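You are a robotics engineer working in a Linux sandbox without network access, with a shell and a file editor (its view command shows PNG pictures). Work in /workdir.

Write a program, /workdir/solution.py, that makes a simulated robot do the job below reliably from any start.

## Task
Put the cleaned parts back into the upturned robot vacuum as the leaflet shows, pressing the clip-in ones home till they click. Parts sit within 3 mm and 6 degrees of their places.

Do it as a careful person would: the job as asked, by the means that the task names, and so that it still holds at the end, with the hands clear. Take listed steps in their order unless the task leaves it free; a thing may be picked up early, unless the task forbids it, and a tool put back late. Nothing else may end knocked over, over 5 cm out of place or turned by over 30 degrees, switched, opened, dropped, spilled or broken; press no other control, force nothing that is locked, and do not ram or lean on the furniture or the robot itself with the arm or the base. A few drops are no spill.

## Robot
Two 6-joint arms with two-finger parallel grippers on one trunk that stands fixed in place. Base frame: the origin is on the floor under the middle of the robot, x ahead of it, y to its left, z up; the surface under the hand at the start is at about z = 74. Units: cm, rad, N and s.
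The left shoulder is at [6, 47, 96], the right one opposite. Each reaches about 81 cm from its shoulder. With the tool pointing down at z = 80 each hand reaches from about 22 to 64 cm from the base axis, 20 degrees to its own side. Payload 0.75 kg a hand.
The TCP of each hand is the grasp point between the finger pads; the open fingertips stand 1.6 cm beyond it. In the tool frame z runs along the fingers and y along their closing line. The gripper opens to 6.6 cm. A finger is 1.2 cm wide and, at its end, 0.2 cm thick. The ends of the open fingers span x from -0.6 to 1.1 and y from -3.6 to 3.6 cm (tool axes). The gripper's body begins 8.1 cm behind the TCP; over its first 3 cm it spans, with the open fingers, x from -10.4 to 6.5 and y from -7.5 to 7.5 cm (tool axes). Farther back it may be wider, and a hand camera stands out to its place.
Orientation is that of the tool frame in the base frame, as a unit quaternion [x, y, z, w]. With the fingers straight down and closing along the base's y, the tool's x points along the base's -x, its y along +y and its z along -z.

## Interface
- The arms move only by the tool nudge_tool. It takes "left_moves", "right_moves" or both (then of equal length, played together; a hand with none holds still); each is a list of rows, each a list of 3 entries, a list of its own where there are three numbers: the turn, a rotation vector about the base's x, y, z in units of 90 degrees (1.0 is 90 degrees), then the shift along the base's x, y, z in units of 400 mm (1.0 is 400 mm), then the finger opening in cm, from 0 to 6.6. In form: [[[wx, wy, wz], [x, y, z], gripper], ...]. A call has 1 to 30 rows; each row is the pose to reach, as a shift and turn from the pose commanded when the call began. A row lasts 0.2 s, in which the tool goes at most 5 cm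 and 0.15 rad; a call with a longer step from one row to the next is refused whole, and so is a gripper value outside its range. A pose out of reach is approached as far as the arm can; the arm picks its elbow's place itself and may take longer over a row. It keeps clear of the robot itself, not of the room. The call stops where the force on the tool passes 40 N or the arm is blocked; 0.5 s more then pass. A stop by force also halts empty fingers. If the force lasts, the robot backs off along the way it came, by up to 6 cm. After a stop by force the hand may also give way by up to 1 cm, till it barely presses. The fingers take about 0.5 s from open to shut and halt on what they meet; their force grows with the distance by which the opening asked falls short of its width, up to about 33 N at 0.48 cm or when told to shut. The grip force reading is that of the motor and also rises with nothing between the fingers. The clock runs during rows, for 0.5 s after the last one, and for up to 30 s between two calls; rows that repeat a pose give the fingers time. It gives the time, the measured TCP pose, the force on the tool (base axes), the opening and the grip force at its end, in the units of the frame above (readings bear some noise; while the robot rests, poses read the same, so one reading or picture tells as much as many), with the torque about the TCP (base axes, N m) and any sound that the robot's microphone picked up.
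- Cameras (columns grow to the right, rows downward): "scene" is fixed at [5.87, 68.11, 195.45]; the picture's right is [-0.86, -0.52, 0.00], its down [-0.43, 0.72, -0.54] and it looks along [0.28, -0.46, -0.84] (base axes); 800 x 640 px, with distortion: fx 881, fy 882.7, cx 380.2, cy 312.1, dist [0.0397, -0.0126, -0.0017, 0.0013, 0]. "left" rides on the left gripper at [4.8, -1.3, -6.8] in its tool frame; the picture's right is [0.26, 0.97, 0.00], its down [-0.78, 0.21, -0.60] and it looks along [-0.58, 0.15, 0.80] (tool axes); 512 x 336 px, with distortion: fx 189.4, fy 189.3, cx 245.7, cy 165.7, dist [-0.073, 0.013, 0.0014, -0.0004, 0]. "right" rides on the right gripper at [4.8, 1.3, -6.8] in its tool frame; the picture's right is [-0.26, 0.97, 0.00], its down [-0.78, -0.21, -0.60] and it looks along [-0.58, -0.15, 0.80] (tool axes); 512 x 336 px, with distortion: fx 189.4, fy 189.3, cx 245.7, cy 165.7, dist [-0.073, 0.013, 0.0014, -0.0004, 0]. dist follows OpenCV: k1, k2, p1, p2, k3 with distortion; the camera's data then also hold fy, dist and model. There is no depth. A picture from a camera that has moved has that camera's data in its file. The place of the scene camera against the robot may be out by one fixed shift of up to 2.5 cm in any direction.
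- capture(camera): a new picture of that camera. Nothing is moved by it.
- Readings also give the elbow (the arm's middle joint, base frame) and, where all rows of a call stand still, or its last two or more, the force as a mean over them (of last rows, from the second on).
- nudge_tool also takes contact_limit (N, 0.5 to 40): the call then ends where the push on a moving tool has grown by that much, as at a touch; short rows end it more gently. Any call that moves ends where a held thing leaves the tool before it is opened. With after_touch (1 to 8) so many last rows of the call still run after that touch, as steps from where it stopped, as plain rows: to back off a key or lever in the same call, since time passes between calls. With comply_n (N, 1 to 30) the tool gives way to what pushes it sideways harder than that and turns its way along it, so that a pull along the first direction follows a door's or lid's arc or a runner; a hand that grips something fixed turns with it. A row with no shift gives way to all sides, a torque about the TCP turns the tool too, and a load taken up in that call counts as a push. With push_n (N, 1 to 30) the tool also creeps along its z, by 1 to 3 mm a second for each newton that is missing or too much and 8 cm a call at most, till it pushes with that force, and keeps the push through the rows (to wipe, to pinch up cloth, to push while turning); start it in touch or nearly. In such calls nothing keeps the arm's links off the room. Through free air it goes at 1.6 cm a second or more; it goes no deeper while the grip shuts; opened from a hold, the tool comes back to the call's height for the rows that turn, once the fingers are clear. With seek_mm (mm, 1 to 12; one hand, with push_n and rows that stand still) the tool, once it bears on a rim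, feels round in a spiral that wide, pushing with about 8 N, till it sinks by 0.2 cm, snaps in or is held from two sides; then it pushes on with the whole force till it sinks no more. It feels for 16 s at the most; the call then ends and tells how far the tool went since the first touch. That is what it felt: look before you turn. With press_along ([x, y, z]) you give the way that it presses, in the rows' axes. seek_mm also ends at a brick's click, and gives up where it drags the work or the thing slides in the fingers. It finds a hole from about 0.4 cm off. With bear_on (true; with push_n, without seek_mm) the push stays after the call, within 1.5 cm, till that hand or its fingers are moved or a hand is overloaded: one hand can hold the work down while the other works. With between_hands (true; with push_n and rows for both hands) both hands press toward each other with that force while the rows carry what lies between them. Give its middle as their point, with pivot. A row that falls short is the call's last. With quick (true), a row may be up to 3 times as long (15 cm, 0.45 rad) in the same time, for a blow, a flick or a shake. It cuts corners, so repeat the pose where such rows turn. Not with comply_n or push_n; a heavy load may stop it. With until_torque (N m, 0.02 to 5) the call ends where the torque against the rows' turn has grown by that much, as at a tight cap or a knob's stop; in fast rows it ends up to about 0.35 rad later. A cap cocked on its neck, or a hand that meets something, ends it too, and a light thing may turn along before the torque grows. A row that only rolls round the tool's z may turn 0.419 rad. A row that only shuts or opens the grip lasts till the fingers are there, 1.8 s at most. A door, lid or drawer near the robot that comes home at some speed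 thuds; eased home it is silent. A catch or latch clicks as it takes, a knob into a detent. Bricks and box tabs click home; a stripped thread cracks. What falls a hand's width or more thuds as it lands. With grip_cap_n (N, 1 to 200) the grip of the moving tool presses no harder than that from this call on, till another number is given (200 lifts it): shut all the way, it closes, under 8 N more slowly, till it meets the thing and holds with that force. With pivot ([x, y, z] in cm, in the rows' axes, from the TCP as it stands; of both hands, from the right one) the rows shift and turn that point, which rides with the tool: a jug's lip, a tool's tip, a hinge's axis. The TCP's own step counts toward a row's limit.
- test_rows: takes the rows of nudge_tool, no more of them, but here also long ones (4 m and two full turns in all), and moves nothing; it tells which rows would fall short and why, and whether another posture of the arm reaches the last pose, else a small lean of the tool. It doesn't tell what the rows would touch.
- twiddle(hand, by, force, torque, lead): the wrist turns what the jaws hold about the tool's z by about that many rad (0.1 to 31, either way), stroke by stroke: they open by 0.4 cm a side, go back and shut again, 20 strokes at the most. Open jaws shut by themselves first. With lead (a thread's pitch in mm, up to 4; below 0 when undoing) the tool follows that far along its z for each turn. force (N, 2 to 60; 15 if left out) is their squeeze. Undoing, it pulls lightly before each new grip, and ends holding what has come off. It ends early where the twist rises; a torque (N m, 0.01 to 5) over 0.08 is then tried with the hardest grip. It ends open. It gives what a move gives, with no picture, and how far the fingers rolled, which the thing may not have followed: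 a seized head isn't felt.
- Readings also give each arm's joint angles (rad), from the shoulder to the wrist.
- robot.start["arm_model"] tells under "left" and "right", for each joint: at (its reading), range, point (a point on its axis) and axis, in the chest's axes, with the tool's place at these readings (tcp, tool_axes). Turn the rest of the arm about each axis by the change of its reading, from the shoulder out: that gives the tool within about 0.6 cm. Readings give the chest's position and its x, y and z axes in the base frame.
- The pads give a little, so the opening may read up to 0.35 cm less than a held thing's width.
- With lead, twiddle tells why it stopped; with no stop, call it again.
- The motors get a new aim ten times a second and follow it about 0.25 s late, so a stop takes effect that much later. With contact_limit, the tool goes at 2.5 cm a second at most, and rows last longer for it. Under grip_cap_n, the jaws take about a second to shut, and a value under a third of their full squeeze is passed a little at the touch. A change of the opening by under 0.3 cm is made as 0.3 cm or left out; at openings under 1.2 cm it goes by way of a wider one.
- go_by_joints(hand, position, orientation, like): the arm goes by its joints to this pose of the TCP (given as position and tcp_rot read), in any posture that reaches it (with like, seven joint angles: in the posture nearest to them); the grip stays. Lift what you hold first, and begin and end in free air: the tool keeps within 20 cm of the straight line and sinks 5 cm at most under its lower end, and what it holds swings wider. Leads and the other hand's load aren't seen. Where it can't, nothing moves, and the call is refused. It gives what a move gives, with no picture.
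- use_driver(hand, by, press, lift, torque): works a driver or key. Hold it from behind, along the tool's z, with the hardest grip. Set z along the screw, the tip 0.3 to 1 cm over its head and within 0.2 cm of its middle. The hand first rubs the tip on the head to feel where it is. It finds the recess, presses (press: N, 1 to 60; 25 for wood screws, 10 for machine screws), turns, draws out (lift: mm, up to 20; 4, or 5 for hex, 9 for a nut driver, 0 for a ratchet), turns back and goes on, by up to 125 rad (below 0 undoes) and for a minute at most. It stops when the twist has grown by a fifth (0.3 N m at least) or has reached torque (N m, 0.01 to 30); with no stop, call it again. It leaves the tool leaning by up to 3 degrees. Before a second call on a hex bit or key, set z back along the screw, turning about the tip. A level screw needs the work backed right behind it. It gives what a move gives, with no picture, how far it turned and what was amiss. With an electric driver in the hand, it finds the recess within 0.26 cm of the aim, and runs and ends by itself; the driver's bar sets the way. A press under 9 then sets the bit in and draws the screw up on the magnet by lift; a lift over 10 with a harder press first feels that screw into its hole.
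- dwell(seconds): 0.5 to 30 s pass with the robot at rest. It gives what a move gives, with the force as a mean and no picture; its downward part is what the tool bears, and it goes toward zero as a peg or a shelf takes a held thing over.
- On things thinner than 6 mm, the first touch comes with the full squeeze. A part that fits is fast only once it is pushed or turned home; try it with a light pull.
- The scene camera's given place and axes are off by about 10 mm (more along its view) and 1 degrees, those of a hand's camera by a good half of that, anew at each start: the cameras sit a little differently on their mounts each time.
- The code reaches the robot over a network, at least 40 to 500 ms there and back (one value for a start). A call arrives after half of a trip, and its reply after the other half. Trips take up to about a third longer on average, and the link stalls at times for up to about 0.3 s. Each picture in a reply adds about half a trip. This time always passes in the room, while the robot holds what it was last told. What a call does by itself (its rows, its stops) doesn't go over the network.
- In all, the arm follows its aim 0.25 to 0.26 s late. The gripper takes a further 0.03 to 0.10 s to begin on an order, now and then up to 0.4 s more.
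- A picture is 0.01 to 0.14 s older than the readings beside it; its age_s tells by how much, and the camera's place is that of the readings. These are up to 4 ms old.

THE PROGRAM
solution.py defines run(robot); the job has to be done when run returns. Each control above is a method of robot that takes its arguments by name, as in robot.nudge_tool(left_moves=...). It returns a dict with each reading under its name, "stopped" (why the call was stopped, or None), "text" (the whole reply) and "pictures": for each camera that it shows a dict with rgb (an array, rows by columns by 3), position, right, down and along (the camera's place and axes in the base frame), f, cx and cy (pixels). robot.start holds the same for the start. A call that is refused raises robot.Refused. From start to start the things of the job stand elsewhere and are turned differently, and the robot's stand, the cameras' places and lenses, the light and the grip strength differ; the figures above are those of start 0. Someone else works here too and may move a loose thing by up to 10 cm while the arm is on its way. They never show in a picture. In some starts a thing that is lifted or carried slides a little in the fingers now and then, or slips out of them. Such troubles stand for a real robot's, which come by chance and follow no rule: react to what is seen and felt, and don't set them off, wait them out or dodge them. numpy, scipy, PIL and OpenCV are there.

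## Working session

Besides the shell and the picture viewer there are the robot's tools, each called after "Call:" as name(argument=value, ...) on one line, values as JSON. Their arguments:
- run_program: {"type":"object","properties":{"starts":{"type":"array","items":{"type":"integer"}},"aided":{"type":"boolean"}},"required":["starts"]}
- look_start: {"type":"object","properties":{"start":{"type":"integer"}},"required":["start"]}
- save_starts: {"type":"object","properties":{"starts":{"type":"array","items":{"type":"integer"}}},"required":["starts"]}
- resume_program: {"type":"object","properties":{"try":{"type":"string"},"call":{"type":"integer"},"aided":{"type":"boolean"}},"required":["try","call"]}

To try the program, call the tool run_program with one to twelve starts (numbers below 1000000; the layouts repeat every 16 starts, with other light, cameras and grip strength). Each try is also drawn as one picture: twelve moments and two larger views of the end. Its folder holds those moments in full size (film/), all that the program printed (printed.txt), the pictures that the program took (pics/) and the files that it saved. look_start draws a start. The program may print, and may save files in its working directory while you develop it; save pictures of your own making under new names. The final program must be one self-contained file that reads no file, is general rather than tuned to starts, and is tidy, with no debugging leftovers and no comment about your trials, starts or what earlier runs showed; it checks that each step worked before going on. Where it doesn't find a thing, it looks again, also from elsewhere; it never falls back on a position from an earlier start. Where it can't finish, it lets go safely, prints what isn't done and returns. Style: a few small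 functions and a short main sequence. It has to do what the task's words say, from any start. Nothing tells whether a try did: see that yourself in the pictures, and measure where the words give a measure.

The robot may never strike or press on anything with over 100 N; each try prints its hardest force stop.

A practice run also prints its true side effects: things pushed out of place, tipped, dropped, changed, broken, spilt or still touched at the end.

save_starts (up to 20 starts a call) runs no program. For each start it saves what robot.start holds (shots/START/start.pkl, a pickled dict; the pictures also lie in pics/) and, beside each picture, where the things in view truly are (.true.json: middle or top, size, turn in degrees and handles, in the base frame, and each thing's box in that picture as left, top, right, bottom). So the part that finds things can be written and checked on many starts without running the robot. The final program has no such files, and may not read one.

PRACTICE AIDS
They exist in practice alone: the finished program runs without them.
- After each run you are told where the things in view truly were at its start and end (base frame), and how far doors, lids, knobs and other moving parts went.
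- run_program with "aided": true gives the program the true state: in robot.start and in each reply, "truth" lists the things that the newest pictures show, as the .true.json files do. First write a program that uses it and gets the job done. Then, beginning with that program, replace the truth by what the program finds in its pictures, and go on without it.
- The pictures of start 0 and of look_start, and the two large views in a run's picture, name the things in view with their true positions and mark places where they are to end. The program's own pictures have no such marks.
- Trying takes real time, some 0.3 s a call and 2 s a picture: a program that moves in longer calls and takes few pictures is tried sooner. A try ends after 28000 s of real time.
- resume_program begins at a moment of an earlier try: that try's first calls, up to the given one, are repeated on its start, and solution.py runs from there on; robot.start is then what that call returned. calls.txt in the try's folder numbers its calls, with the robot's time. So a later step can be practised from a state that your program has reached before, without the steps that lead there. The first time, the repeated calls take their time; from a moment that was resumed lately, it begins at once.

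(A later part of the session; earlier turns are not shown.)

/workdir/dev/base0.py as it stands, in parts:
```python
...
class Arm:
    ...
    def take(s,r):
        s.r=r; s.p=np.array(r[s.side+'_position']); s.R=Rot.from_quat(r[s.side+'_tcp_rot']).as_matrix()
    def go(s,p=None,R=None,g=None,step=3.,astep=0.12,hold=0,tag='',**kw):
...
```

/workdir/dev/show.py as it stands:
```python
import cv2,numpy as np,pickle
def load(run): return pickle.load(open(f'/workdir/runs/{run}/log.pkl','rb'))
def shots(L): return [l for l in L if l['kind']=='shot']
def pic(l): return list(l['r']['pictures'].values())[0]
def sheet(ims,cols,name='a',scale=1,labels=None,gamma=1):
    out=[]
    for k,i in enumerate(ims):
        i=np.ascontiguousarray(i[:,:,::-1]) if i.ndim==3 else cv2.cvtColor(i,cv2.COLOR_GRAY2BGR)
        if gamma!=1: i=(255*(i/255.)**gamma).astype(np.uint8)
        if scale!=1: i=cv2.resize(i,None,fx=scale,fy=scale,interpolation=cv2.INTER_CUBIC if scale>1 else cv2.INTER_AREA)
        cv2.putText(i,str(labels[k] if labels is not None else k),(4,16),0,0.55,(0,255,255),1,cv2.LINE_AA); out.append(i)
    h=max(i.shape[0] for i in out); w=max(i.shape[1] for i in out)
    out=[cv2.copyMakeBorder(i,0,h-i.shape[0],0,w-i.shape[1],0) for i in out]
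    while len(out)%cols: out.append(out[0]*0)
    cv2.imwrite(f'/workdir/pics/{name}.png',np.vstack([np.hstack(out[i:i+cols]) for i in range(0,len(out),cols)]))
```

View /workdir/pics/a.png

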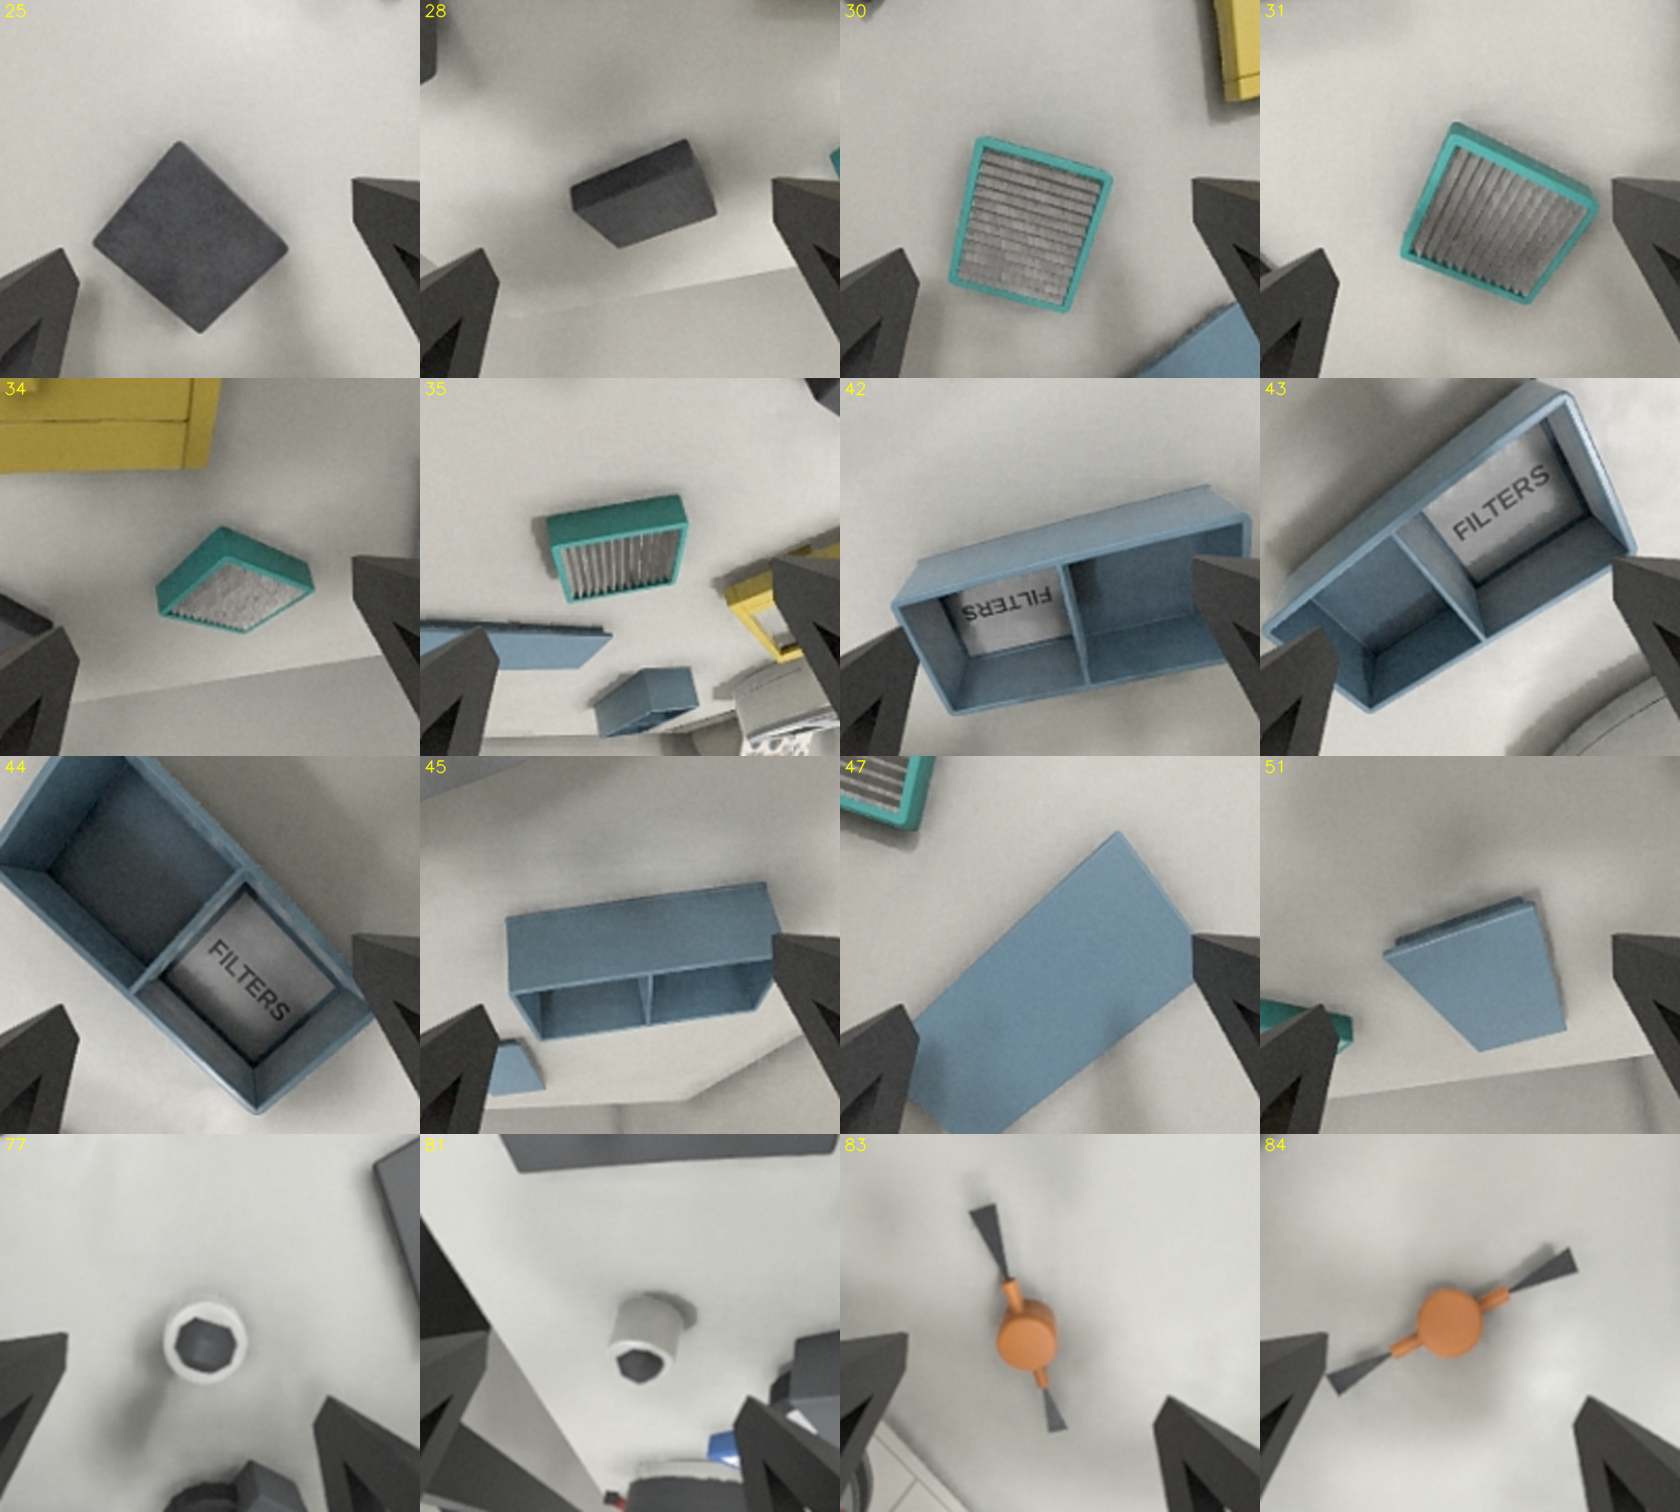

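```bash
cd /workdir
cat > dev/v0.py <<'EOF'
import cv2
import numpy as np
from scipy.spatial.transform import Rotation

X, Y, Z = np.eye(3)

def unit(v):
    return v / (np.linalg.norm(v, axis=-1, keepdims=True) + 1e-12)

def pose(at=(0, 0, 0), turn=np.eye(3)):
    T = np.eye(4)
    T[:3, :3], T[:3, 3] = turn, at
    return T

def spin(axis, degrees):
    return pose(turn=Rotation.from_rotvec(np.radians(degrees) * unit(np.asarray(axis, float))).as_matrix())

def inv(T):
    return pose(-T[:3, :3].T @ T[:3, 3], T[:3, :3].T)

def apply(T, points):
    return np.asarray(points) @ T[:3, :3].T + T[:3, 3]

def twist(x):
    return pose(x[:3], Rotation.from_rotvec(x[3:]).as_matrix())

def untwist(T):
    return np.r_[T[:3, 3], Rotation.from_matrix(T[:3, :3]).as_rotvec()]

SOLID, ROUND, MARK = 0, 1, 2
COUNTS = None
def count(n):
    if COUNTS is None: return n
    COUNTS['i'] += 1
    return COUNTS.setdefault(COUNTS['i'], n)

class Shape:
    def __init__(self, step=0.25):
        self.step, self.rows, self.lumps = step, np.zeros((0, 17)), []

    def add(self, points, along, n1, n2, radius, kind, tone, gap):
        cols = [np.broadcast_to(c, points.shape) for c in (points, along, n1, n2)]
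        rest = np.tile([radius, kind, tone, gap, self.rows[-1, 16] + 1 if len(self.rows) else 0], (len(points), 1))
        self.rows = np.vstack([self.rows, np.hstack(cols + [rest])])
        return self

    def line(self, a, b, n1, n2, radius=0.0, kind=SOLID, tone=0):
        a, b = np.array(a, float), np.array(b, float)
        length = np.linalg.norm(b - a)
        trim = min(0.12, length / 4)
        n = count(max(1, round((length - 2 * trim) / self.step)))
        s = trim + (length - 2 * trim) * (np.arange(n)[:, None] + 0.5) / n
        return self.add(a + unit(b - a) * s, unit(b - a), n1, n2, radius, kind, tone, length / n)

    def box(self, x, y, z, radius, tone):
        ends = np.array([x, y, z], float)
        core = ends + [radius, -radius]
        for k in range(3):
            i, j = (k + 1) % 3, (k + 2) % 3
            for si in (0, 1):
                for sj in (0, 1):
                    a = np.zeros((2, 3))
                    a[:, k], a[:, i], a[:, j] = core[k], core[i, si], core[j, sj]
                    self.line(*a, np.eye(3)[i] * (2 * si - 1), np.eye(3)[j] * (2 * sj - 1), radius, SOLID, tone)
        return self.lump(x, y, z, 0.03 + 0.3 * radius)

    def lump(self, x, y, z, shrink=0.0):
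        ends = np.array([x, y, z], float)
        self.lumps.append(np.c_[np.r_[-np.eye(3), np.eye(3)], np.r_[-ends[:, 0], ends[:, 1]] - shrink])
        return self

    def ring(self, frame, size, z, radius, kind, tone, face=1):
        n = count(max(12, round(2 * np.pi * size / self.step)))
        a = 2 * np.pi * np.arange(n)[:, None] / n
        u, v, w = frame[:3, :3].T
        out = np.cos(a) * u + np.sin(a) * v
        return self.add(frame[:3, 3] + out * (size - radius) + w * (z - face * radius), np.cross(w, out),
                        face * w, out, radius, kind, tone, 2 * np.pi * size / n)

    def drum(self, frame, size, z, radius, tone, rims=(0, 1)):
        u, v, w = frame[:3, :3].T
        for end in rims:
            self.ring(frame, size, z[end], radius, SOLID, tone, 2 * end - 1)
        for n1, n2 in ((u, v), (v, -u), (-u, -v), (-v, u)):
            self.line(frame[:3, 3] + w * (z[0] + radius), frame[:3, 3] + w * (z[1] - radius), n1, n2, size, ROUND, tone)
        a = np.arange(12)[:, None] * np.pi / 6
        normals = np.r_[np.cos(a) * u + np.sin(a) * v, [-w, w]]
        far = np.r_[[0.965 * size] * 12, -z[0], z[1]] - 0.03 - 0.3 * radius
        self.lumps.append(np.c_[normals, far + normals @ frame[:3, 3]])
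        return self

    def patch(self, x, y, z, tone):
        for k, (u, v) in enumerate(((x, y), (y, x))):
            for side in (0, 1):
                a = np.full((2, 3), float(z))
                a[:, k], a[:, 1 - k] = u, v[side]
                self.line(*a, Z, np.eye(3)[1 - k] * (2 * side - 1), 0, MARK, tone)
        return self

def both(half, middle=0.0):
    return middle - half, middle + half

def hidden(eye, points, lumps, margin=0.0):
    out = np.zeros(len(points), bool)
    rays = points - eye
    for planes in lumps:
        room = (planes[:, 3] + margin - planes[:, :3] @ eye)[:, None]
        rate = planes[:, :3] @ rays.T
        t = room / np.where(np.abs(rate) < 1e-9, 1e-9, rate)
        enter = np.where(rate < 0, t, 0).max(0)
        leave = np.where(rate >= 0, t, 1).min(0)
        out |= enter < leave
    return out

# tone: (brightness against the table: least, most), (red, blue against green)
DARK, LIGHT, BLUE, RED, GREEN, YELLOW, STEEL, TEAL, ORANGE, WHITE, BLACK, ANY = range(12)

class Picture:
    def __init__(self, data):
        self.f = np.array([data["f"], data.get("fy", data["f"])])
        self.c, self.dist = np.array([data["cx"], data["cy"]]), np.array(data.get("dist", np.zeros(5)))
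        self.place = pose(data["position"], Rotation.from_matrix(np.array([data["right"], data["down"], data["along"]]).T).as_matrix())
        self.raw = data["rgb"]
        rgb = cv2.GaussianBlur(np.asarray(data["rgb"], np.float32), (0, 0), 0.7)
        self.rgb = rgb / self.white(rgb)

    @staticmethod
    def white(rgb):
        px = rgb[::3, ::3].reshape(-1, 3)
        px = px[np.ptp(px, axis=1) < 0.22 * px.max(1)]
        level = px.mean(1)
        lo, hi = np.percentile(level, [80, 97])
        return np.median(px[(level >= lo) & (level <= hi)], axis=0)

    def project(self, points):
        xy = points[..., :2] / np.maximum(points[..., 2:], 0.3)
        x, y = xy[..., 0], xy[..., 1]
        r2 = np.minimum(x * x + y * y, 3.5)
        k1, k2, p1, p2, k3 = self.dist
        xy = xy * (1 + r2 * (k1 + r2 * (k2 + r2 * k3)))[..., None]
        xy += np.stack([2 * p1 * x * y + p2 * (r2 + 2 * x * x), p1 * (r2 + 2 * y * y) + 2 * p2 * x * y], -1)
        return xy * self.f + self.c

    def inside(self, px, border=3):
        return np.all((px > border) & (px < np.array(self.rgb.shape[1::-1]) - 1 - border), axis=-1)

    def sample(self, px, image=None):
        return cv2.remap(self.rgb if image is None else image, px.astype(np.float32), None, cv2.INTER_LINEAR, borderMode=cv2.BORDER_REPLICATE)

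def outline(shape, T, others=()):
    """visible edge points"""
    p, d, n1, n2 = shape.rows[:, :12].reshape(-1, 4, 3).transpose(1, 0, 2)
    radius, kind = shape.rows[:, 12], shape.rows[:, 13]
    eye = inv(T)[:3, 3]
    view = unit(p - eye)
    f1, f2 = (n1 * view).sum(1) < 0, (n2 * view).sum(1) < 0
    out = np.cross(d, p - eye)
    far = np.linalg.norm(out, axis=1)
    out = unit(out)
    side = np.where((kind == MARK)[:, None], n2, n1 + n2)
    out *= np.where((out * side).sum(1) < 0, -1, 1)[:, None]
    rim = (f1 != f2) & (kind != MARK)
    grown = radius / np.sqrt(np.clip(1 - (radius / (far + 1e-6)) ** 2, 0.3, 1))
    at = p + np.where(rim[:, None], out * grown[:, None], unit(n1 + n2) * radius[:, None])
    keep = np.where(kind == MARK, (n1 * view).sum(1) < -0.15, rim | (f1 & f2 & (kind == SOLID)))
    keep &= apply(T, at)[:, 2] > 1.5
    keep = np.flatnonzero(keep)
    keep = keep[~hidden(eye, at[keep], shape.lumps)]
    for other, place, margin in others:
        to = inv(place)
        keep = keep[~hidden(to[:3, 3], apply(to @ T, at[keep]), other.lumps, margin)]
    return keep, at, out, rim
EOF
cd dev; python3 -c "
from show import *
exec(open('v0.py').read())
np.set_printoptions(precision=2,suppress=True,linewidth=200)
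for r in ['004_start8','005_start1','005_start6']:
    S=shots(load(r))
    print(r,[Picture.white(pic(l)['rgb'].astype(np.float32)).astype(int).tolist() for l in S[::7]])
ims=[]
for r in ['005_start1','005_start6']:
    S=shots(load(r)); ims+=[pic(S[i])['rgb'] for i in (11,13,15)]
ims+=[pic(S[i])['rgb'] for i in (55,57,59)]
sheet(ims,3,gamma=0.5)
"
```

```text
004_start8 [[144, 151, 151], [93, 102, 107], [140, 148, 148], [144, 152, 151]]
005_start1 [[186, 182, 175], [171, 171, 171], [180, 180, 181], [176, 173, 166], [181, 177, 168], [186, 183, 174], [179, 176, 167], [177, 174, 167], [145, 147, 147], [182, 182, 174], [170, 169, 162], [186, 186, 179], [194, 193, 185]]
005_start6 [[147, 157, 163], [145, 158, 169], [149, 162, 175], [145, 155, 158], [152, 162, 166], [153, 163, 166], [159, 170, 174], [165, 170, 173], [148, 155, 161], [190, 195, 197], [179, 185, 185], [179, 184, 183], [178, 182, 181]]
```

View /workdir/pics/a.png

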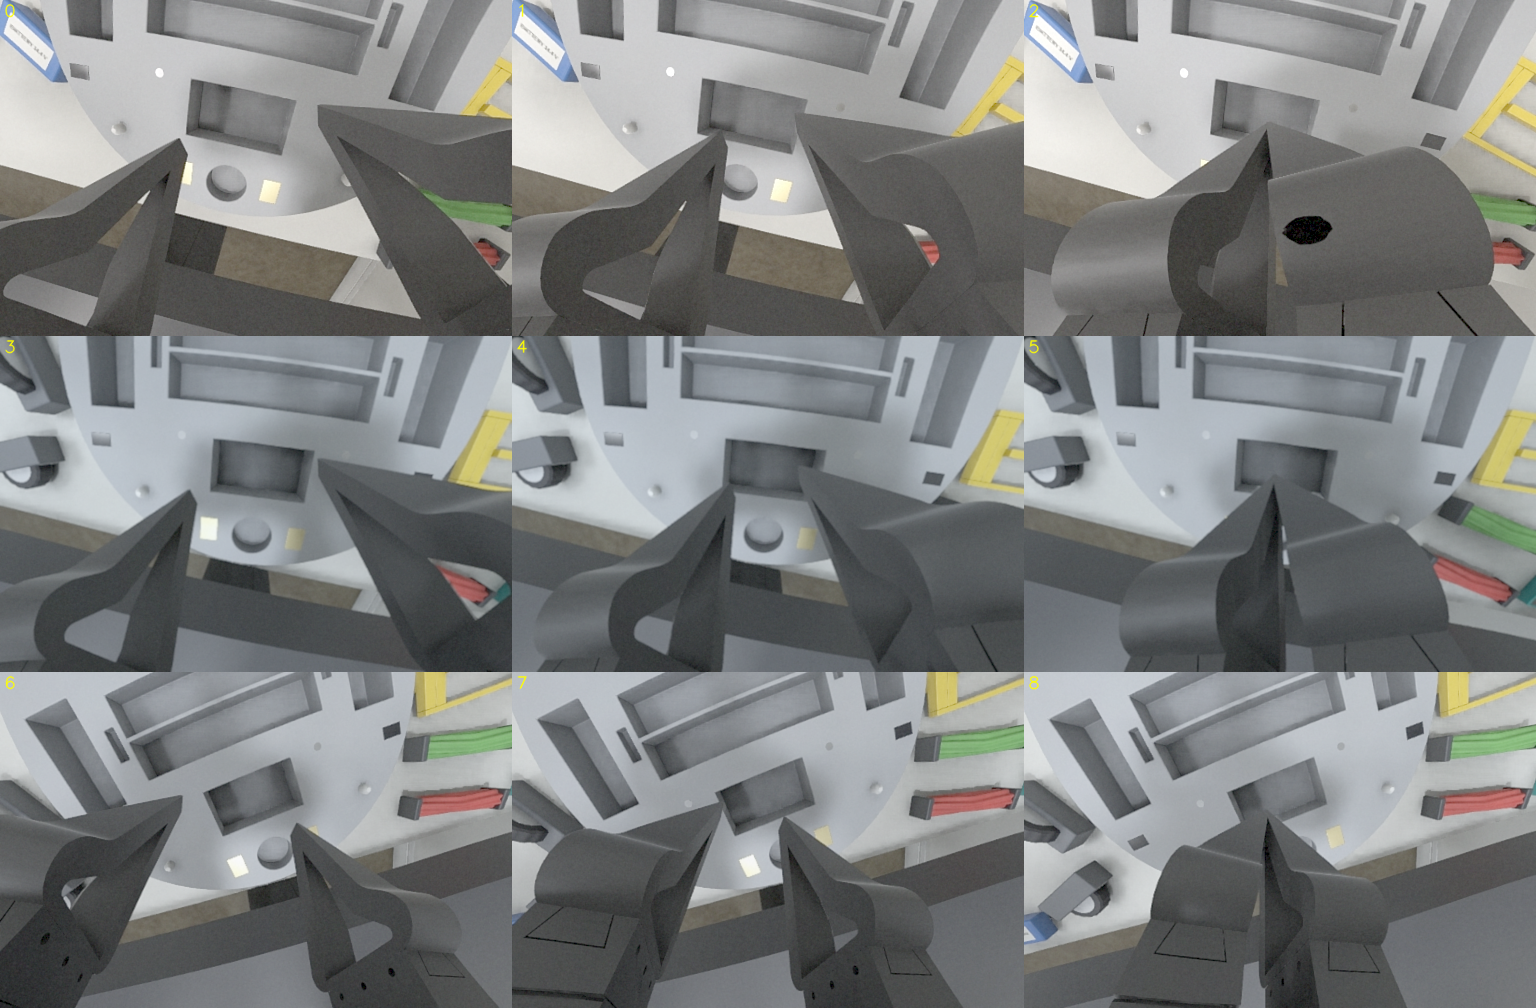

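```bash
cd /workdir/dev; python3 - <<'EOF'
s=open('v0.py').read()
s=s.replace("""    def __init__(self, data):""","""    def __init__(self, data, white=None):""").replace("self.rgb = rgb / self.white(rgb)","self.rgb = rgb / np.float32(self.white(rgb) if white is None else white)")
s+='''
#        brightness against the table; red and blue less green, over the sum; play of these
TONES = np.array([
    (0.00, 0.45, 0.00, 0.02, 0.10),   # DARK
    (0.30, 1.20, -0.01, 0.03, 0.08),  # LIGHT
    (0.08, 0.80, -0.17, 0.27, 0.14),  # BLUE
    (0.08, 0.80, 0.48, 0.00, 0.16),   # RED
    (0.08, 0.80, -0.25, -0.30, 0.13),  # GREEN
    (0.15, 1.10, 0.08, -0.33, 0.10),  # YELLOW
    (0.08, 0.90, -0.12, 0.07, 0.06),  # STEEL
    (0.08, 0.80, -0.30, -0.03, 0.10),  # TEAL
    (0.15, 1.00, 0.33, -0.16, 0.12),  # ORANGE
    (0.55, 1.60, 0.00, 0.00, 0.06),   # WHITE
    (0.00, 0.25, 0.00, 0.00, 0.15),   # BLACK
    (0.00, 9.00, 0.00, 0.00, 9.00)])  # ANY

def likeness(rgb, tone):
    least, most, red, blue, play = tone
    total = rgb.sum(-1) + 0.05
    off = np.maximum(np.maximum(least - total / 3, total / 3 - most), 0) / 0.1
    hue = ((rgb[..., 0] - rgb[..., 1]) / total - red) ** 2 + ((rgb[..., 2] - rgb[..., 1]) / total - blue) ** 2
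    return np.exp(-0.5 * (off ** 2 + hue / play ** 2))

def probe(picture, shape, T, others, reach):
    keep, at, out, rim = outline(shape, T, others)
    px = picture.project(apply(T, at[keep]))
    ok = picture.inside(px)
    keep, px = keep[ok], px[ok]
    if len(keep) < 4:
        return None
    at, out, rim, rows = at[keep], out[keep], rim[keep], shape.rows[keep]
    along = picture.project(apply(T, at + 0.01 * rows[:, 3:6])) - px
    share = np.minimum(1, np.linalg.norm(along, axis=1) * 100 * rows[:, 15] / 4)
    along = unit(along)
    normal = along[:, ::-1] * [1, -1]
    normal *= np.sign(((picture.project(apply(T, at + 0.01 * out)) - px) * normal).sum(1))[:, None]
    steps = np.arange(-reach - 2, reach + 3)
    grid = px[:, None] + steps[:, None] * normal[:, None]
    rgb = sum(picture.sample(grid + k * along[:, None]) for k in (-1.3, 0, 1.3)) / 3
    jump = np.linalg.norm(rgb[:, 2:] - rgb[:, :-2], axis=2)
    a, b, c = jump[:, :-2], jump[:, 1:-1], jump[:, 2:]
    where = steps[2:-2] + np.clip(0.5 * (a - c) / np.minimum(a - 2 * b + c, -1e-6), -0.5, 0.5)
    inner, outer = rgb[:, :-4], rgb[:, 4:]
    contrast = b / (0.1 + (inner + outer).mean(2) / 2)
    score = (b >= a) * (b > c) * contrast ** 2 / (contrast ** 2 + 0.15 ** 2) * picture.inside(grid[:, 2:-2], 1)
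    tone = TONES[rows[:, 14].astype(int)].T[:, :, None]
    own, beyond = likeness(inner, tone), likeness(outer, tone)
    darker = np.where(inner.sum(2) < outer.sum(2), 1, 0.15)
    grey = np.isin(rows[:, 14], (DARK, BLACK))[:, None]
    kind = np.where(rim | (rows[:, 13] == MARK), 1, 0)[:, None]
    score *= np.where(kind, own * np.where(grey, darker, 1 - 0.6 * beyond), 0.5 * own * beyond)
    cam = apply(T, at)
    slope = np.stack([((picture.project(cam + 0.001 * e) - px) * normal).sum(1) for e in np.eye(3)], 1) / 0.001 @ T[:3, :3]
    return dict(J=np.c_[slope, np.cross(at, slope)], where=where, score=score, share=share * np.where(kind[:, 0], 1, 0.5), keep=keep, px=px, normal=normal, at=at)

def choose(found, guess, width):
    weight = found["score"] * np.exp(-0.5 * ((found["where"] - guess[:, None]) / width) ** 2)
    best = weight.argmax(1)[:, None]
    return np.take_along_axis(found["where"], best, 1)[:, 0], np.take_along_axis(weight, best, 1)[:, 0] * found["share"]

def refine(picture, shape, T0, info, others=(), reaches=(10, 5, 3, 2), start=None):
    T = T0 if start is None else start
    for reach in reaches:
        found = probe(picture, shape, T, others, reach)
        if found is None:
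            return T0, 0.0, None
        J, x, off = found["J"], np.zeros(6), untwist(inv(T0) @ T)
        for width in np.array([0.6, 0.45, 0.35, 0.3]) * reach + 0.2:
            where, weight = choose(found, J @ x, width)
            H = (J.T * weight) @ J / 0.7 ** 2
            x = np.linalg.solve(H + info, (J.T * weight) @ where / 0.7 ** 2 - info @ off)
        T = T @ twist(x)
    found["hit"], found["weight"], found["H"] = where, weight, H
    found["res"] = where - J @ x
    return T, choose(found, J @ x, 1.0)[1].sum() / found["share"].sum(), found

def loose(shift, turn):
    return np.diag(1 / np.r_[np.broadcast_to(shift, 3), np.radians(np.broadcast_to(turn, 3))] ** 2)

def edge_maps(picture, spread):
    gx, gy = (cv2.Sobel(picture.rgb, cv2.CV_32F, i, 1 - i, scale=0.25) for i in (1, 0))
    level = 0.1 + cv2.blur(picture.rgb, (5, 5)).mean(2)
    maps = []
    for a in np.arange(8) * np.pi / 8:
        across, lengthwise = (np.linalg.norm(gx * np.cos(b) + gy * np.sin(b), axis=2) / level for b in (a, a + np.pi / 2))
        c = np.maximum(across - 2 * lengthwise, 0)
        m = cv2.dilate((c * c / (c * c + 0.12 ** 2)).astype(np.float32), np.ones((spread, spread)))
        maps.append(cv2.GaussianBlur(m, (0, 0), spread / 2.5))
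    return np.array(maps)

def sweep(picture, shape, T, others, span, turns, step, spread=3):
    """best shifts and turns in the shape's own plane"""
    maps = edge_maps(picture, spread)
    g = np.arange(-span, span + step / 2, step)
    shifts = np.stack(np.meshgrid(g, g, [0]), -1).reshape(-1, 3)
    best = []
    for turn in turns:
        U = T @ spin(Z, turn)
        keep, at, _, rim = outline(shape, U, others)
        keep = keep[picture.inside(picture.project(apply(U, at[keep])))]
        keep = keep[::max(1, len(keep) // 150)]
        if len(keep) < 4:
            continue
        cam = apply(U, at[keep])
        d = picture.project(apply(U, at[keep] + 0.01 * shape.rows[keep, 3:6])) - picture.project(cam)
        bins = np.round(np.arctan2(d[:, 0], -d[:, 1]) * 8 / np.pi).astype(int) % 8
        px = np.round(picture.project(cam + (shifts @ T[:3, :3].T)[:, None])).astype(int)
        score = maps[bins, px[..., 1].clip(0, maps.shape[1] - 1), px[..., 0].clip(0, maps.shape[2] - 1)].mean(1)
        best.append((score.max(), T @ pose(shifts[score.argmax()]) @ spin(Z, turn)))
    return [U for _, U in sorted(best, key=lambda b: -b[0])]
'''
open('v0.py','w').write(s)
EOF
cat > ba.py <<'EOF'
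from show import *
import v0
from v0 import *
np.set_printoptions(precision=3,suppress=True,linewidth=200)
def draw(p,found,img=None,s=1,col=(0,255,0)):
    if img is None: img=cv2.resize((255*(p.raw/255.)**0.65).astype(np.uint8),None,fx=s,fy=s,interpolation=cv2.INTER_CUBIC)
    if found is None: return img
    for x,w,sh in zip(found['px'],found['weight'],found['share']):
        c=col if w>0.25*sh else (255,0,0)
        q=((x+0.5)*s-0.5).round().astype(int); cv2.circle(img,(int(q[0]),int(q[1])),0 if s<2 else 1,c,-1)
    return img
def reading(r,side): return pose(r[side+'_position'],Rotation.from_quat(r[side+'_tcp_rot']).as_matrix())
def frames(run):
    L=load(run); out=[]; last=None
    for l in L:
        if l['kind']=='move': last=l['r']
        else: out.append(dict(l,read=last,run=run))
    W={s:np.percentile([Picture.white(pic(l)['rgb'].astype(np.float32)) for l in out if l['side']==s],65,axis=0) for s in set(l['side'] for l in out)}
    for l in out:
        l['pic']=Picture(pic(l),W[l['side']]); l['tool']=reading(l['read'],l['side']); l['w']=l['read'][l['side']+'_gripper_width']
        l['mount']=inv(l['tool'])@l['pic'].place
    return out
def bundle(make,P,free,views,iters=4,sig=0.3,reaches=(3,2)):
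    """views: dicts with pic,T,T0,info,others,arg; make(P,arg)->Shape"""
    P0=dict(P); n=len(free)
    for it in range(iters):
        A=np.eye(n)/sig**2; b=-np.array([P[k]-P0[k] for k in free])/sig**2; rs=[]; cache={}
        for v in views:
            key=v.get('arg')
            if key not in cache:
                v0.COUNTS={'i':0}; S=[make(P,key)]
                for k in free:
                    v0.COUNTS['i']=0; S.append(make(dict(P,**{k:P[k]+0.001}),key))
                v0.COUNTS=None; cache[key]=S
            S=cache[key]
            T,q,f=refine(v['pic'],S[0],v['T0'],v['info'],v['others'],reaches,v['T']); v['T'],v['q'],v['f']=T,q,f
            if f is None or q<v.get('minq',0.3): continue
            def px(s):
                s.lumps,l=[],s.lumps; at=outline(s,T)[1]; s.lumps=l
                return (v['pic'].project(apply(T,at[f['keep']]))*f['normal']).sum(1)
            base=px(S[0]); D=np.stack([(px(s)-base)/0.001 for s in S[1:]],1); D[np.abs(D)>500]=0
            w=f['weight']/0.49; J=f['J']
            B=(J.T*w)@D; H=np.linalg.inv((J.T*w)@J+v['info'])
            A+=(D.T*w)@D-B.T@H@B; b+=(D.T*w)@f['res']
            rs.append(np.sqrt((w*f['res']**2).sum()/w.sum()))
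        x=np.linalg.solve(A,b)
        for k,d in zip(free,x): P[k]+=d
    sd=np.sqrt(np.diag(np.linalg.inv(A)))
    print('views',len(rs),'of',len(views),'rms %.2f'%np.mean(rs),' '.join('%s=%.3f(%.3f)'%(k,P[k],s) for k,s in zip(free,sd)))
    return P
EOF
cat > fitfing.py <<'EOF'
from ba import *
P=dict(x0=-0.6,x1=0.6,t=0.2,xa=-0.9,xb=1.9,xc=-0.9,yc=1.7,xd=1.5,yd=1.7,gap=0.)
def fingers(P,w):
    s=Shape(0.2); h=w/2+P['gap']
    for k in (-1,1):
        m=np.array([1,k,1.])
        a,b,c,d=(np.array(v)*m for v in [(P['x0'],h,1.6),(P['x1'],h,1.6),(P['x0'],h+P['t'],1.6),(P['x1'],h+P['t'],1.6)])
        A,B,C,D=(np.array(v)*m for v in [(P['xa'],h,-2.4),(P['xb'],h,-2.4),(P['xc'],h+P['yc'],-1.4),(P['xd'],h+P['yd'],-1.4)])
        inner=-k*Y; outer=unit(np.cross(d-c,C-c)); outer*=np.sign(outer[1]*k)
        near=unit(np.cross(B-b,D-b)); near*=np.sign(near[0]); far=unit(np.cross(A-a,C-a)); far*=-np.sign(far[0])
        for u,v,n1,n2 in [(a,b,inner,Z),(c,d,outer,Z),(a,A,inner,far),(b,B,inner,near),(c,C,outer,far),(d,D,outer,near)]:
            s.line(u,v,n1,n2,0,SOLID,BLACK)
        from scipy.spatial import ConvexHull
        e=ConvexHull([a,b,c,d,a+(A-a)*1.8,b+(B-b)*1.8,c+(C-c)*1.8,d+(D-d)*1.8]).equations
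        s.lumps.append(np.c_[e[:,:3],-e[:,3]-0.06])
    return s
if __name__=='__main__':
    V=[]
    for s in range(16):
        d=pickle.load(open(f'../shots/{s}/start.pkl','rb'))
        for c in ('left','right'):
            p=Picture(d['pictures'][c]); T0=inv(p.place)@reading(d,c)
            V.append(dict(pic=p,T0=T0,arg=6.6,others=(),name=(s,c)))
    for run in ['005_start1','005_start6']:
        for l in frames(run):
            if l['tag']=='fingers': V.append(dict(pic=l['pic'],T0=inv(l['mount']),arg=l['w'],others=(),name=(run,l['side'],l['w'])))
    for v in V:
        v['info']=loose(0.5,0.7); S=fingers(P,v['arg']); best=[]
        for o in [(x,y,z) for x in (-.6,0,.6) for y in (-.6,0,.6) for z in (0,)]:
            T,q,f=refine(v['pic'],S,v['T0'],v['info'],(),(14,10,6,3),v['T0']@pose(o)); best.append((q,T))
        v['T']=max(best,key=lambda b:b[0])[1]
    P=bundle(fingers,P,[k for k in P if k not in ('x0',)],V,iters=8,sig=0.5,reaches=(6,3,2))
    for v in V[::3]+V[32:]: 
        x=untwist(inv(v['T0'])@v['T']); print(v['name'],'%.2f'%v['q'],x[:3].round(2),np.degrees(x[3:]).round(1))
    print(np.mean([untwist(inv(v['T0'])@v['T']) for v in V[:32]],0),np.std([untwist(inv(v['T0'])@v['T']) for v in V[:32]],0))
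    sheet([draw(v['pic'],v['f'],s=2)[120:520,150:850] for v in V[:3]+V[33:45:4]],2)
EOF
python3 fitfing.py
```

```text
views 50 of 52 rms 0.28 x1=0.426(0.011) t=0.092(0.028) xa=-1.280(0.010) xb=1.403(0.011) xc=-0.900(0.500) yc=1.700(0.500) xd=1.163(0.014) yd=0.973(0.035) gap=0.051(0.010)
(0, 'left') 0.79 [ 0.78 -0.11 -0.43] [-1.3  0.5 -0.5]
(1, 'right') 0.84 [0.94 0.38 0.  ] [0.7 0.3 0.8]
(3, 'left') 0.60 [ 0.41  0.28 -0.83] [-1.1  0.3  1.5]
(4, 'right') 0.83 [0.9  0.42 0.57] [ 1.1  1.1 -0.3]
(6, 'left') 0.85 [-0.58 -0.14  1.16] [-0.5 -0.7 -0.2]
(7, 'right') 0.73 [0.   0.58 0.19] [1.1 0.2 0.2]
(9, 'left') 0.77 [ 0.29 -1.01  0.06] [-0.2  0.1  0. ]
(10, 'right') 0.50 [ 1.13 -0.12 -0.96] [1.7 1.1 0.6]
(12, 'left') 0.56 [ 0.81 -0.24 -0.98] [-0.9  0.2  1.4]
(13, 'right') 0.71 [ 0.79  0.9  -1.45] [0.4 0.1 0.5]
(15, 'left') 0.74 [ 0.46 -0.05 -0.06] [-1.1  0.3 -0.6]
('005_start1', 'right', 5.0) 0.59 [ 0.81  0.12 -0.45] [ 1.  -0.  -2.1]
('005_start1', 'right', 0.0) 0.24 [-0.66 -0.54 -0.48] [ 0.2  0.3 -0.2]
('005_start1', 'left', 3.51) 0.64 [ 0.31 -0.24  0.21] [-0.3 -0.7 -0.3]
('005_start6', 'right', 6.6) 0.84 [-0.24  0.34  0.15] [ 1.1 -0.5  0.3]
('005_start6', 'right', 2.01) 0.28 [-0.03  0.5  -1.72] [ 3.1  0.2 -1. ]
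('005_start6', 'left', 5.0) 0.75 [-0.59 -0.29  1.06] [-0.9 -1.2 -0.2]
('005_start6', 'left', 0.0) 0.51 [-0.17 -0.19 -0.  ] [ 1.2 -1.1  0.1]
('005_start1', 'right', 6.59) 0.61 [ 0.76  0.12 -0.32] [ 0.5  0.8 -1.5]
('005_start1', 'right', 5.0) 0.59 [ 0.81  0.12 -0.45] [ 1.  -0.  -2.1]
('005_start1', 'right', 3.51) 0.58 [ 0.91  0.24 -0.27] [-0.2 -0.5  0.4]
('005_start1', 'right', 2.0) 0.31 [ 1.38  0.46 -2.3 ] [-1.2 -1.1  0.2]
('005_start1', 'right', 0.0) 0.24 [-0.66 -0.54 -0.48] [ 0.2  0.3 -0.2]
('005_start1', 'left', 6.59) 0.86 [ 0.18 -0.23  0.58] [-1.   0.3 -0.6]
('005_start1', 'left', 5.0) 0.80 [ 0.2  -0.22  0.48] [-1.1 -0.4 -0.6]
('005_start1', 'left', 3.51) 0.64 [ 0.31 -0.24  0.21] [-0.3 -0.7 -0.3]
('005_start1', 'left', 2.0) 0.52 [ 0.72 -0.34 -0.71] [ 0.7 -0.6 -0.2]
('005_start1', 'left', 0.0) 0.51 [ 0.28 -0.14  0.23] [ 0.8 -0.4  0.4]
('005_start6', 'right', 6.6) 0.84 [-0.24  0.34  0.15] [ 1.1 -0.5  0.3]
('005_start6', 'right', 5.0) 0.73 [-0.18  0.35  0.04] [ 1.  -1.1  0.2]
('005_start6', 'right', 3.5) 0.55 [ 0.07  0.5  -0.55] [-0.5 -0.5  0.2]
('005_start6', 'right', 2.01) 0.28 [-0.03  0.5  -1.72] [ 3.1  0.2 -1. ]
('005_start6', 'right', 0.0) 0.42 [-0.26  0.22 -0.04] [-1.1 -0.8 -0.2]
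('005_start6', 'left', 6.6) 0.81 [-0.63 -0.29  1.15] [-0.9 -0.8 -0.2]
('005_start6', 'left', 5.0) 0.75 [-0.59 -0.29  1.06] [-0.9 -1.2 -0.2]
('005_start6', 'left', 3.5) 0.65 [-0.47 -0.31  0.86] [-0.2 -1.2 -0.1]
('005_start6', 'left', 2.01) 0.64 [-0.15 -0.35  0.18] [ 1.4 -1.1  0.5]
('005_start6', 'left', 0.0) 0.51 [-0.17 -0.19 -0.  ] [ 1.2 -1.1  0.1]
[ 0.634 -0.048 -0.141  0.002  0.006  0.002] [0.479 0.422 0.718 0.02  0.008 0.013]
```

View /workdir/pics/a.png

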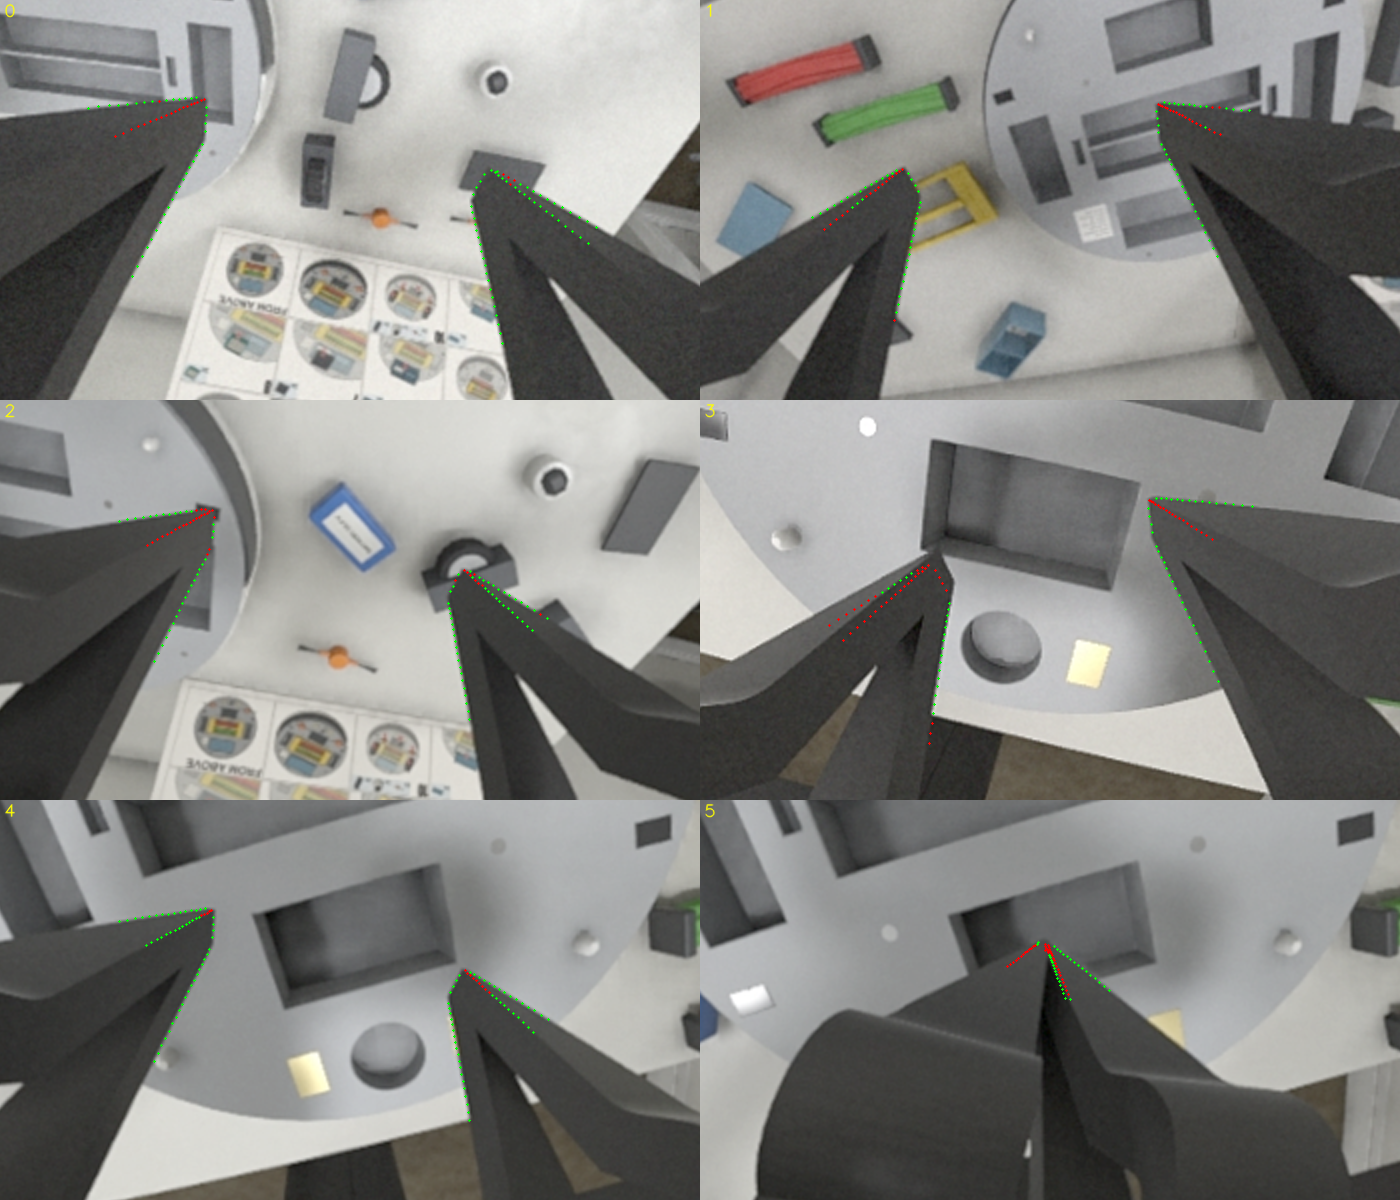

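```bash
cd /workdir/dev; cat > fitfing2.py <<'EOF'
from ba import *
from fitfing import fingers as _f
from scipy.spatial import ConvexHull
from scipy.optimize import least_squares
P=dict(x0=0.0,x1=1.05,t=0.1,xa=-0.7,xb=2.0,ya=0.0,xd=1.8,yd=1.,gap=0.,dz=0.,dx=0.,g5=0,g3=0,g2=0,g0=0)
def fingers(P,w):
    s=Shape(0.2); h=w/2+P['gap']+{7:0,5:P['g5'],3:P['g3'],2:P['g2'],0:P['g0']}[int(round(w-0.05))]
    for k in (-1,1):
        m=np.array([1,k,1.]); o=k*np.array([P['dx'],0,P['dz']])
        a,b,c,d=(np.array(v)*m+o for v in [(P['x0'],h,1.6),(P['x1'],h,1.6),(P['x0'],h+P['t'],1.6),(P['x1'],h+P['t'],1.6)])
        A,B,C,D=(np.array(v)*m+o for v in [(P['xa'],h+P['ya'],-2.4),(P['xb'],h+P['ya'],-2.4),(-0.5,h+P['yd'],-.9),(P['xd'],h+P['yd'],-.9)])
        inner=-k*Y; outer=unit(np.cross(d-c,D-c)); outer*=np.sign(outer[1]*k)
        near=unit(np.cross(B-b,D-b)); near*=np.sign(near[0]); far=unit(np.cross(A-a,C-a)); far*=-np.sign(far[0])
        for u,v,n1,n2 in [(a,b,inner,Z),(a,A,inner,far),(d,D,outer,near)]:
            s.line(u,v,n1,n2,0,ROUND,BLACK)
        s.line(b,B,inner,near,0,SOLID,BLACK)
        s.line(c,C,outer,far,0,ROUND,BLACK)
        e=ConvexHull([a,b,c,d,a+(A-a)*1.8,b+(B-b)*1.8,c+(C-c)*1.8,d+(D-d)*1.8]).equations
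        s.lumps.append(np.c_[e[:,:3],-e[:,3]-0.06])
    return s
if __name__=='__main__':
    ims=[]
    for run in ['005_start1','005_start6']:
        F=[l for l in frames(run) if l['tag']=='fingers']
        if run=='005_start1':
            for l in F[5:9]+F[0:4]:
                ims.append(l['pic'].raw[70:230,130:370])
    sheet(ims,4,scale=1.8,gamma=0.45)
    l=frames('005_start6')[55]
    sheet([l['pic'].raw[70:336,130:400]],1,'b',scale=4.5,gamma=0.4)
EOF
python3 fitfing2.py
```

```text
(no output)
```

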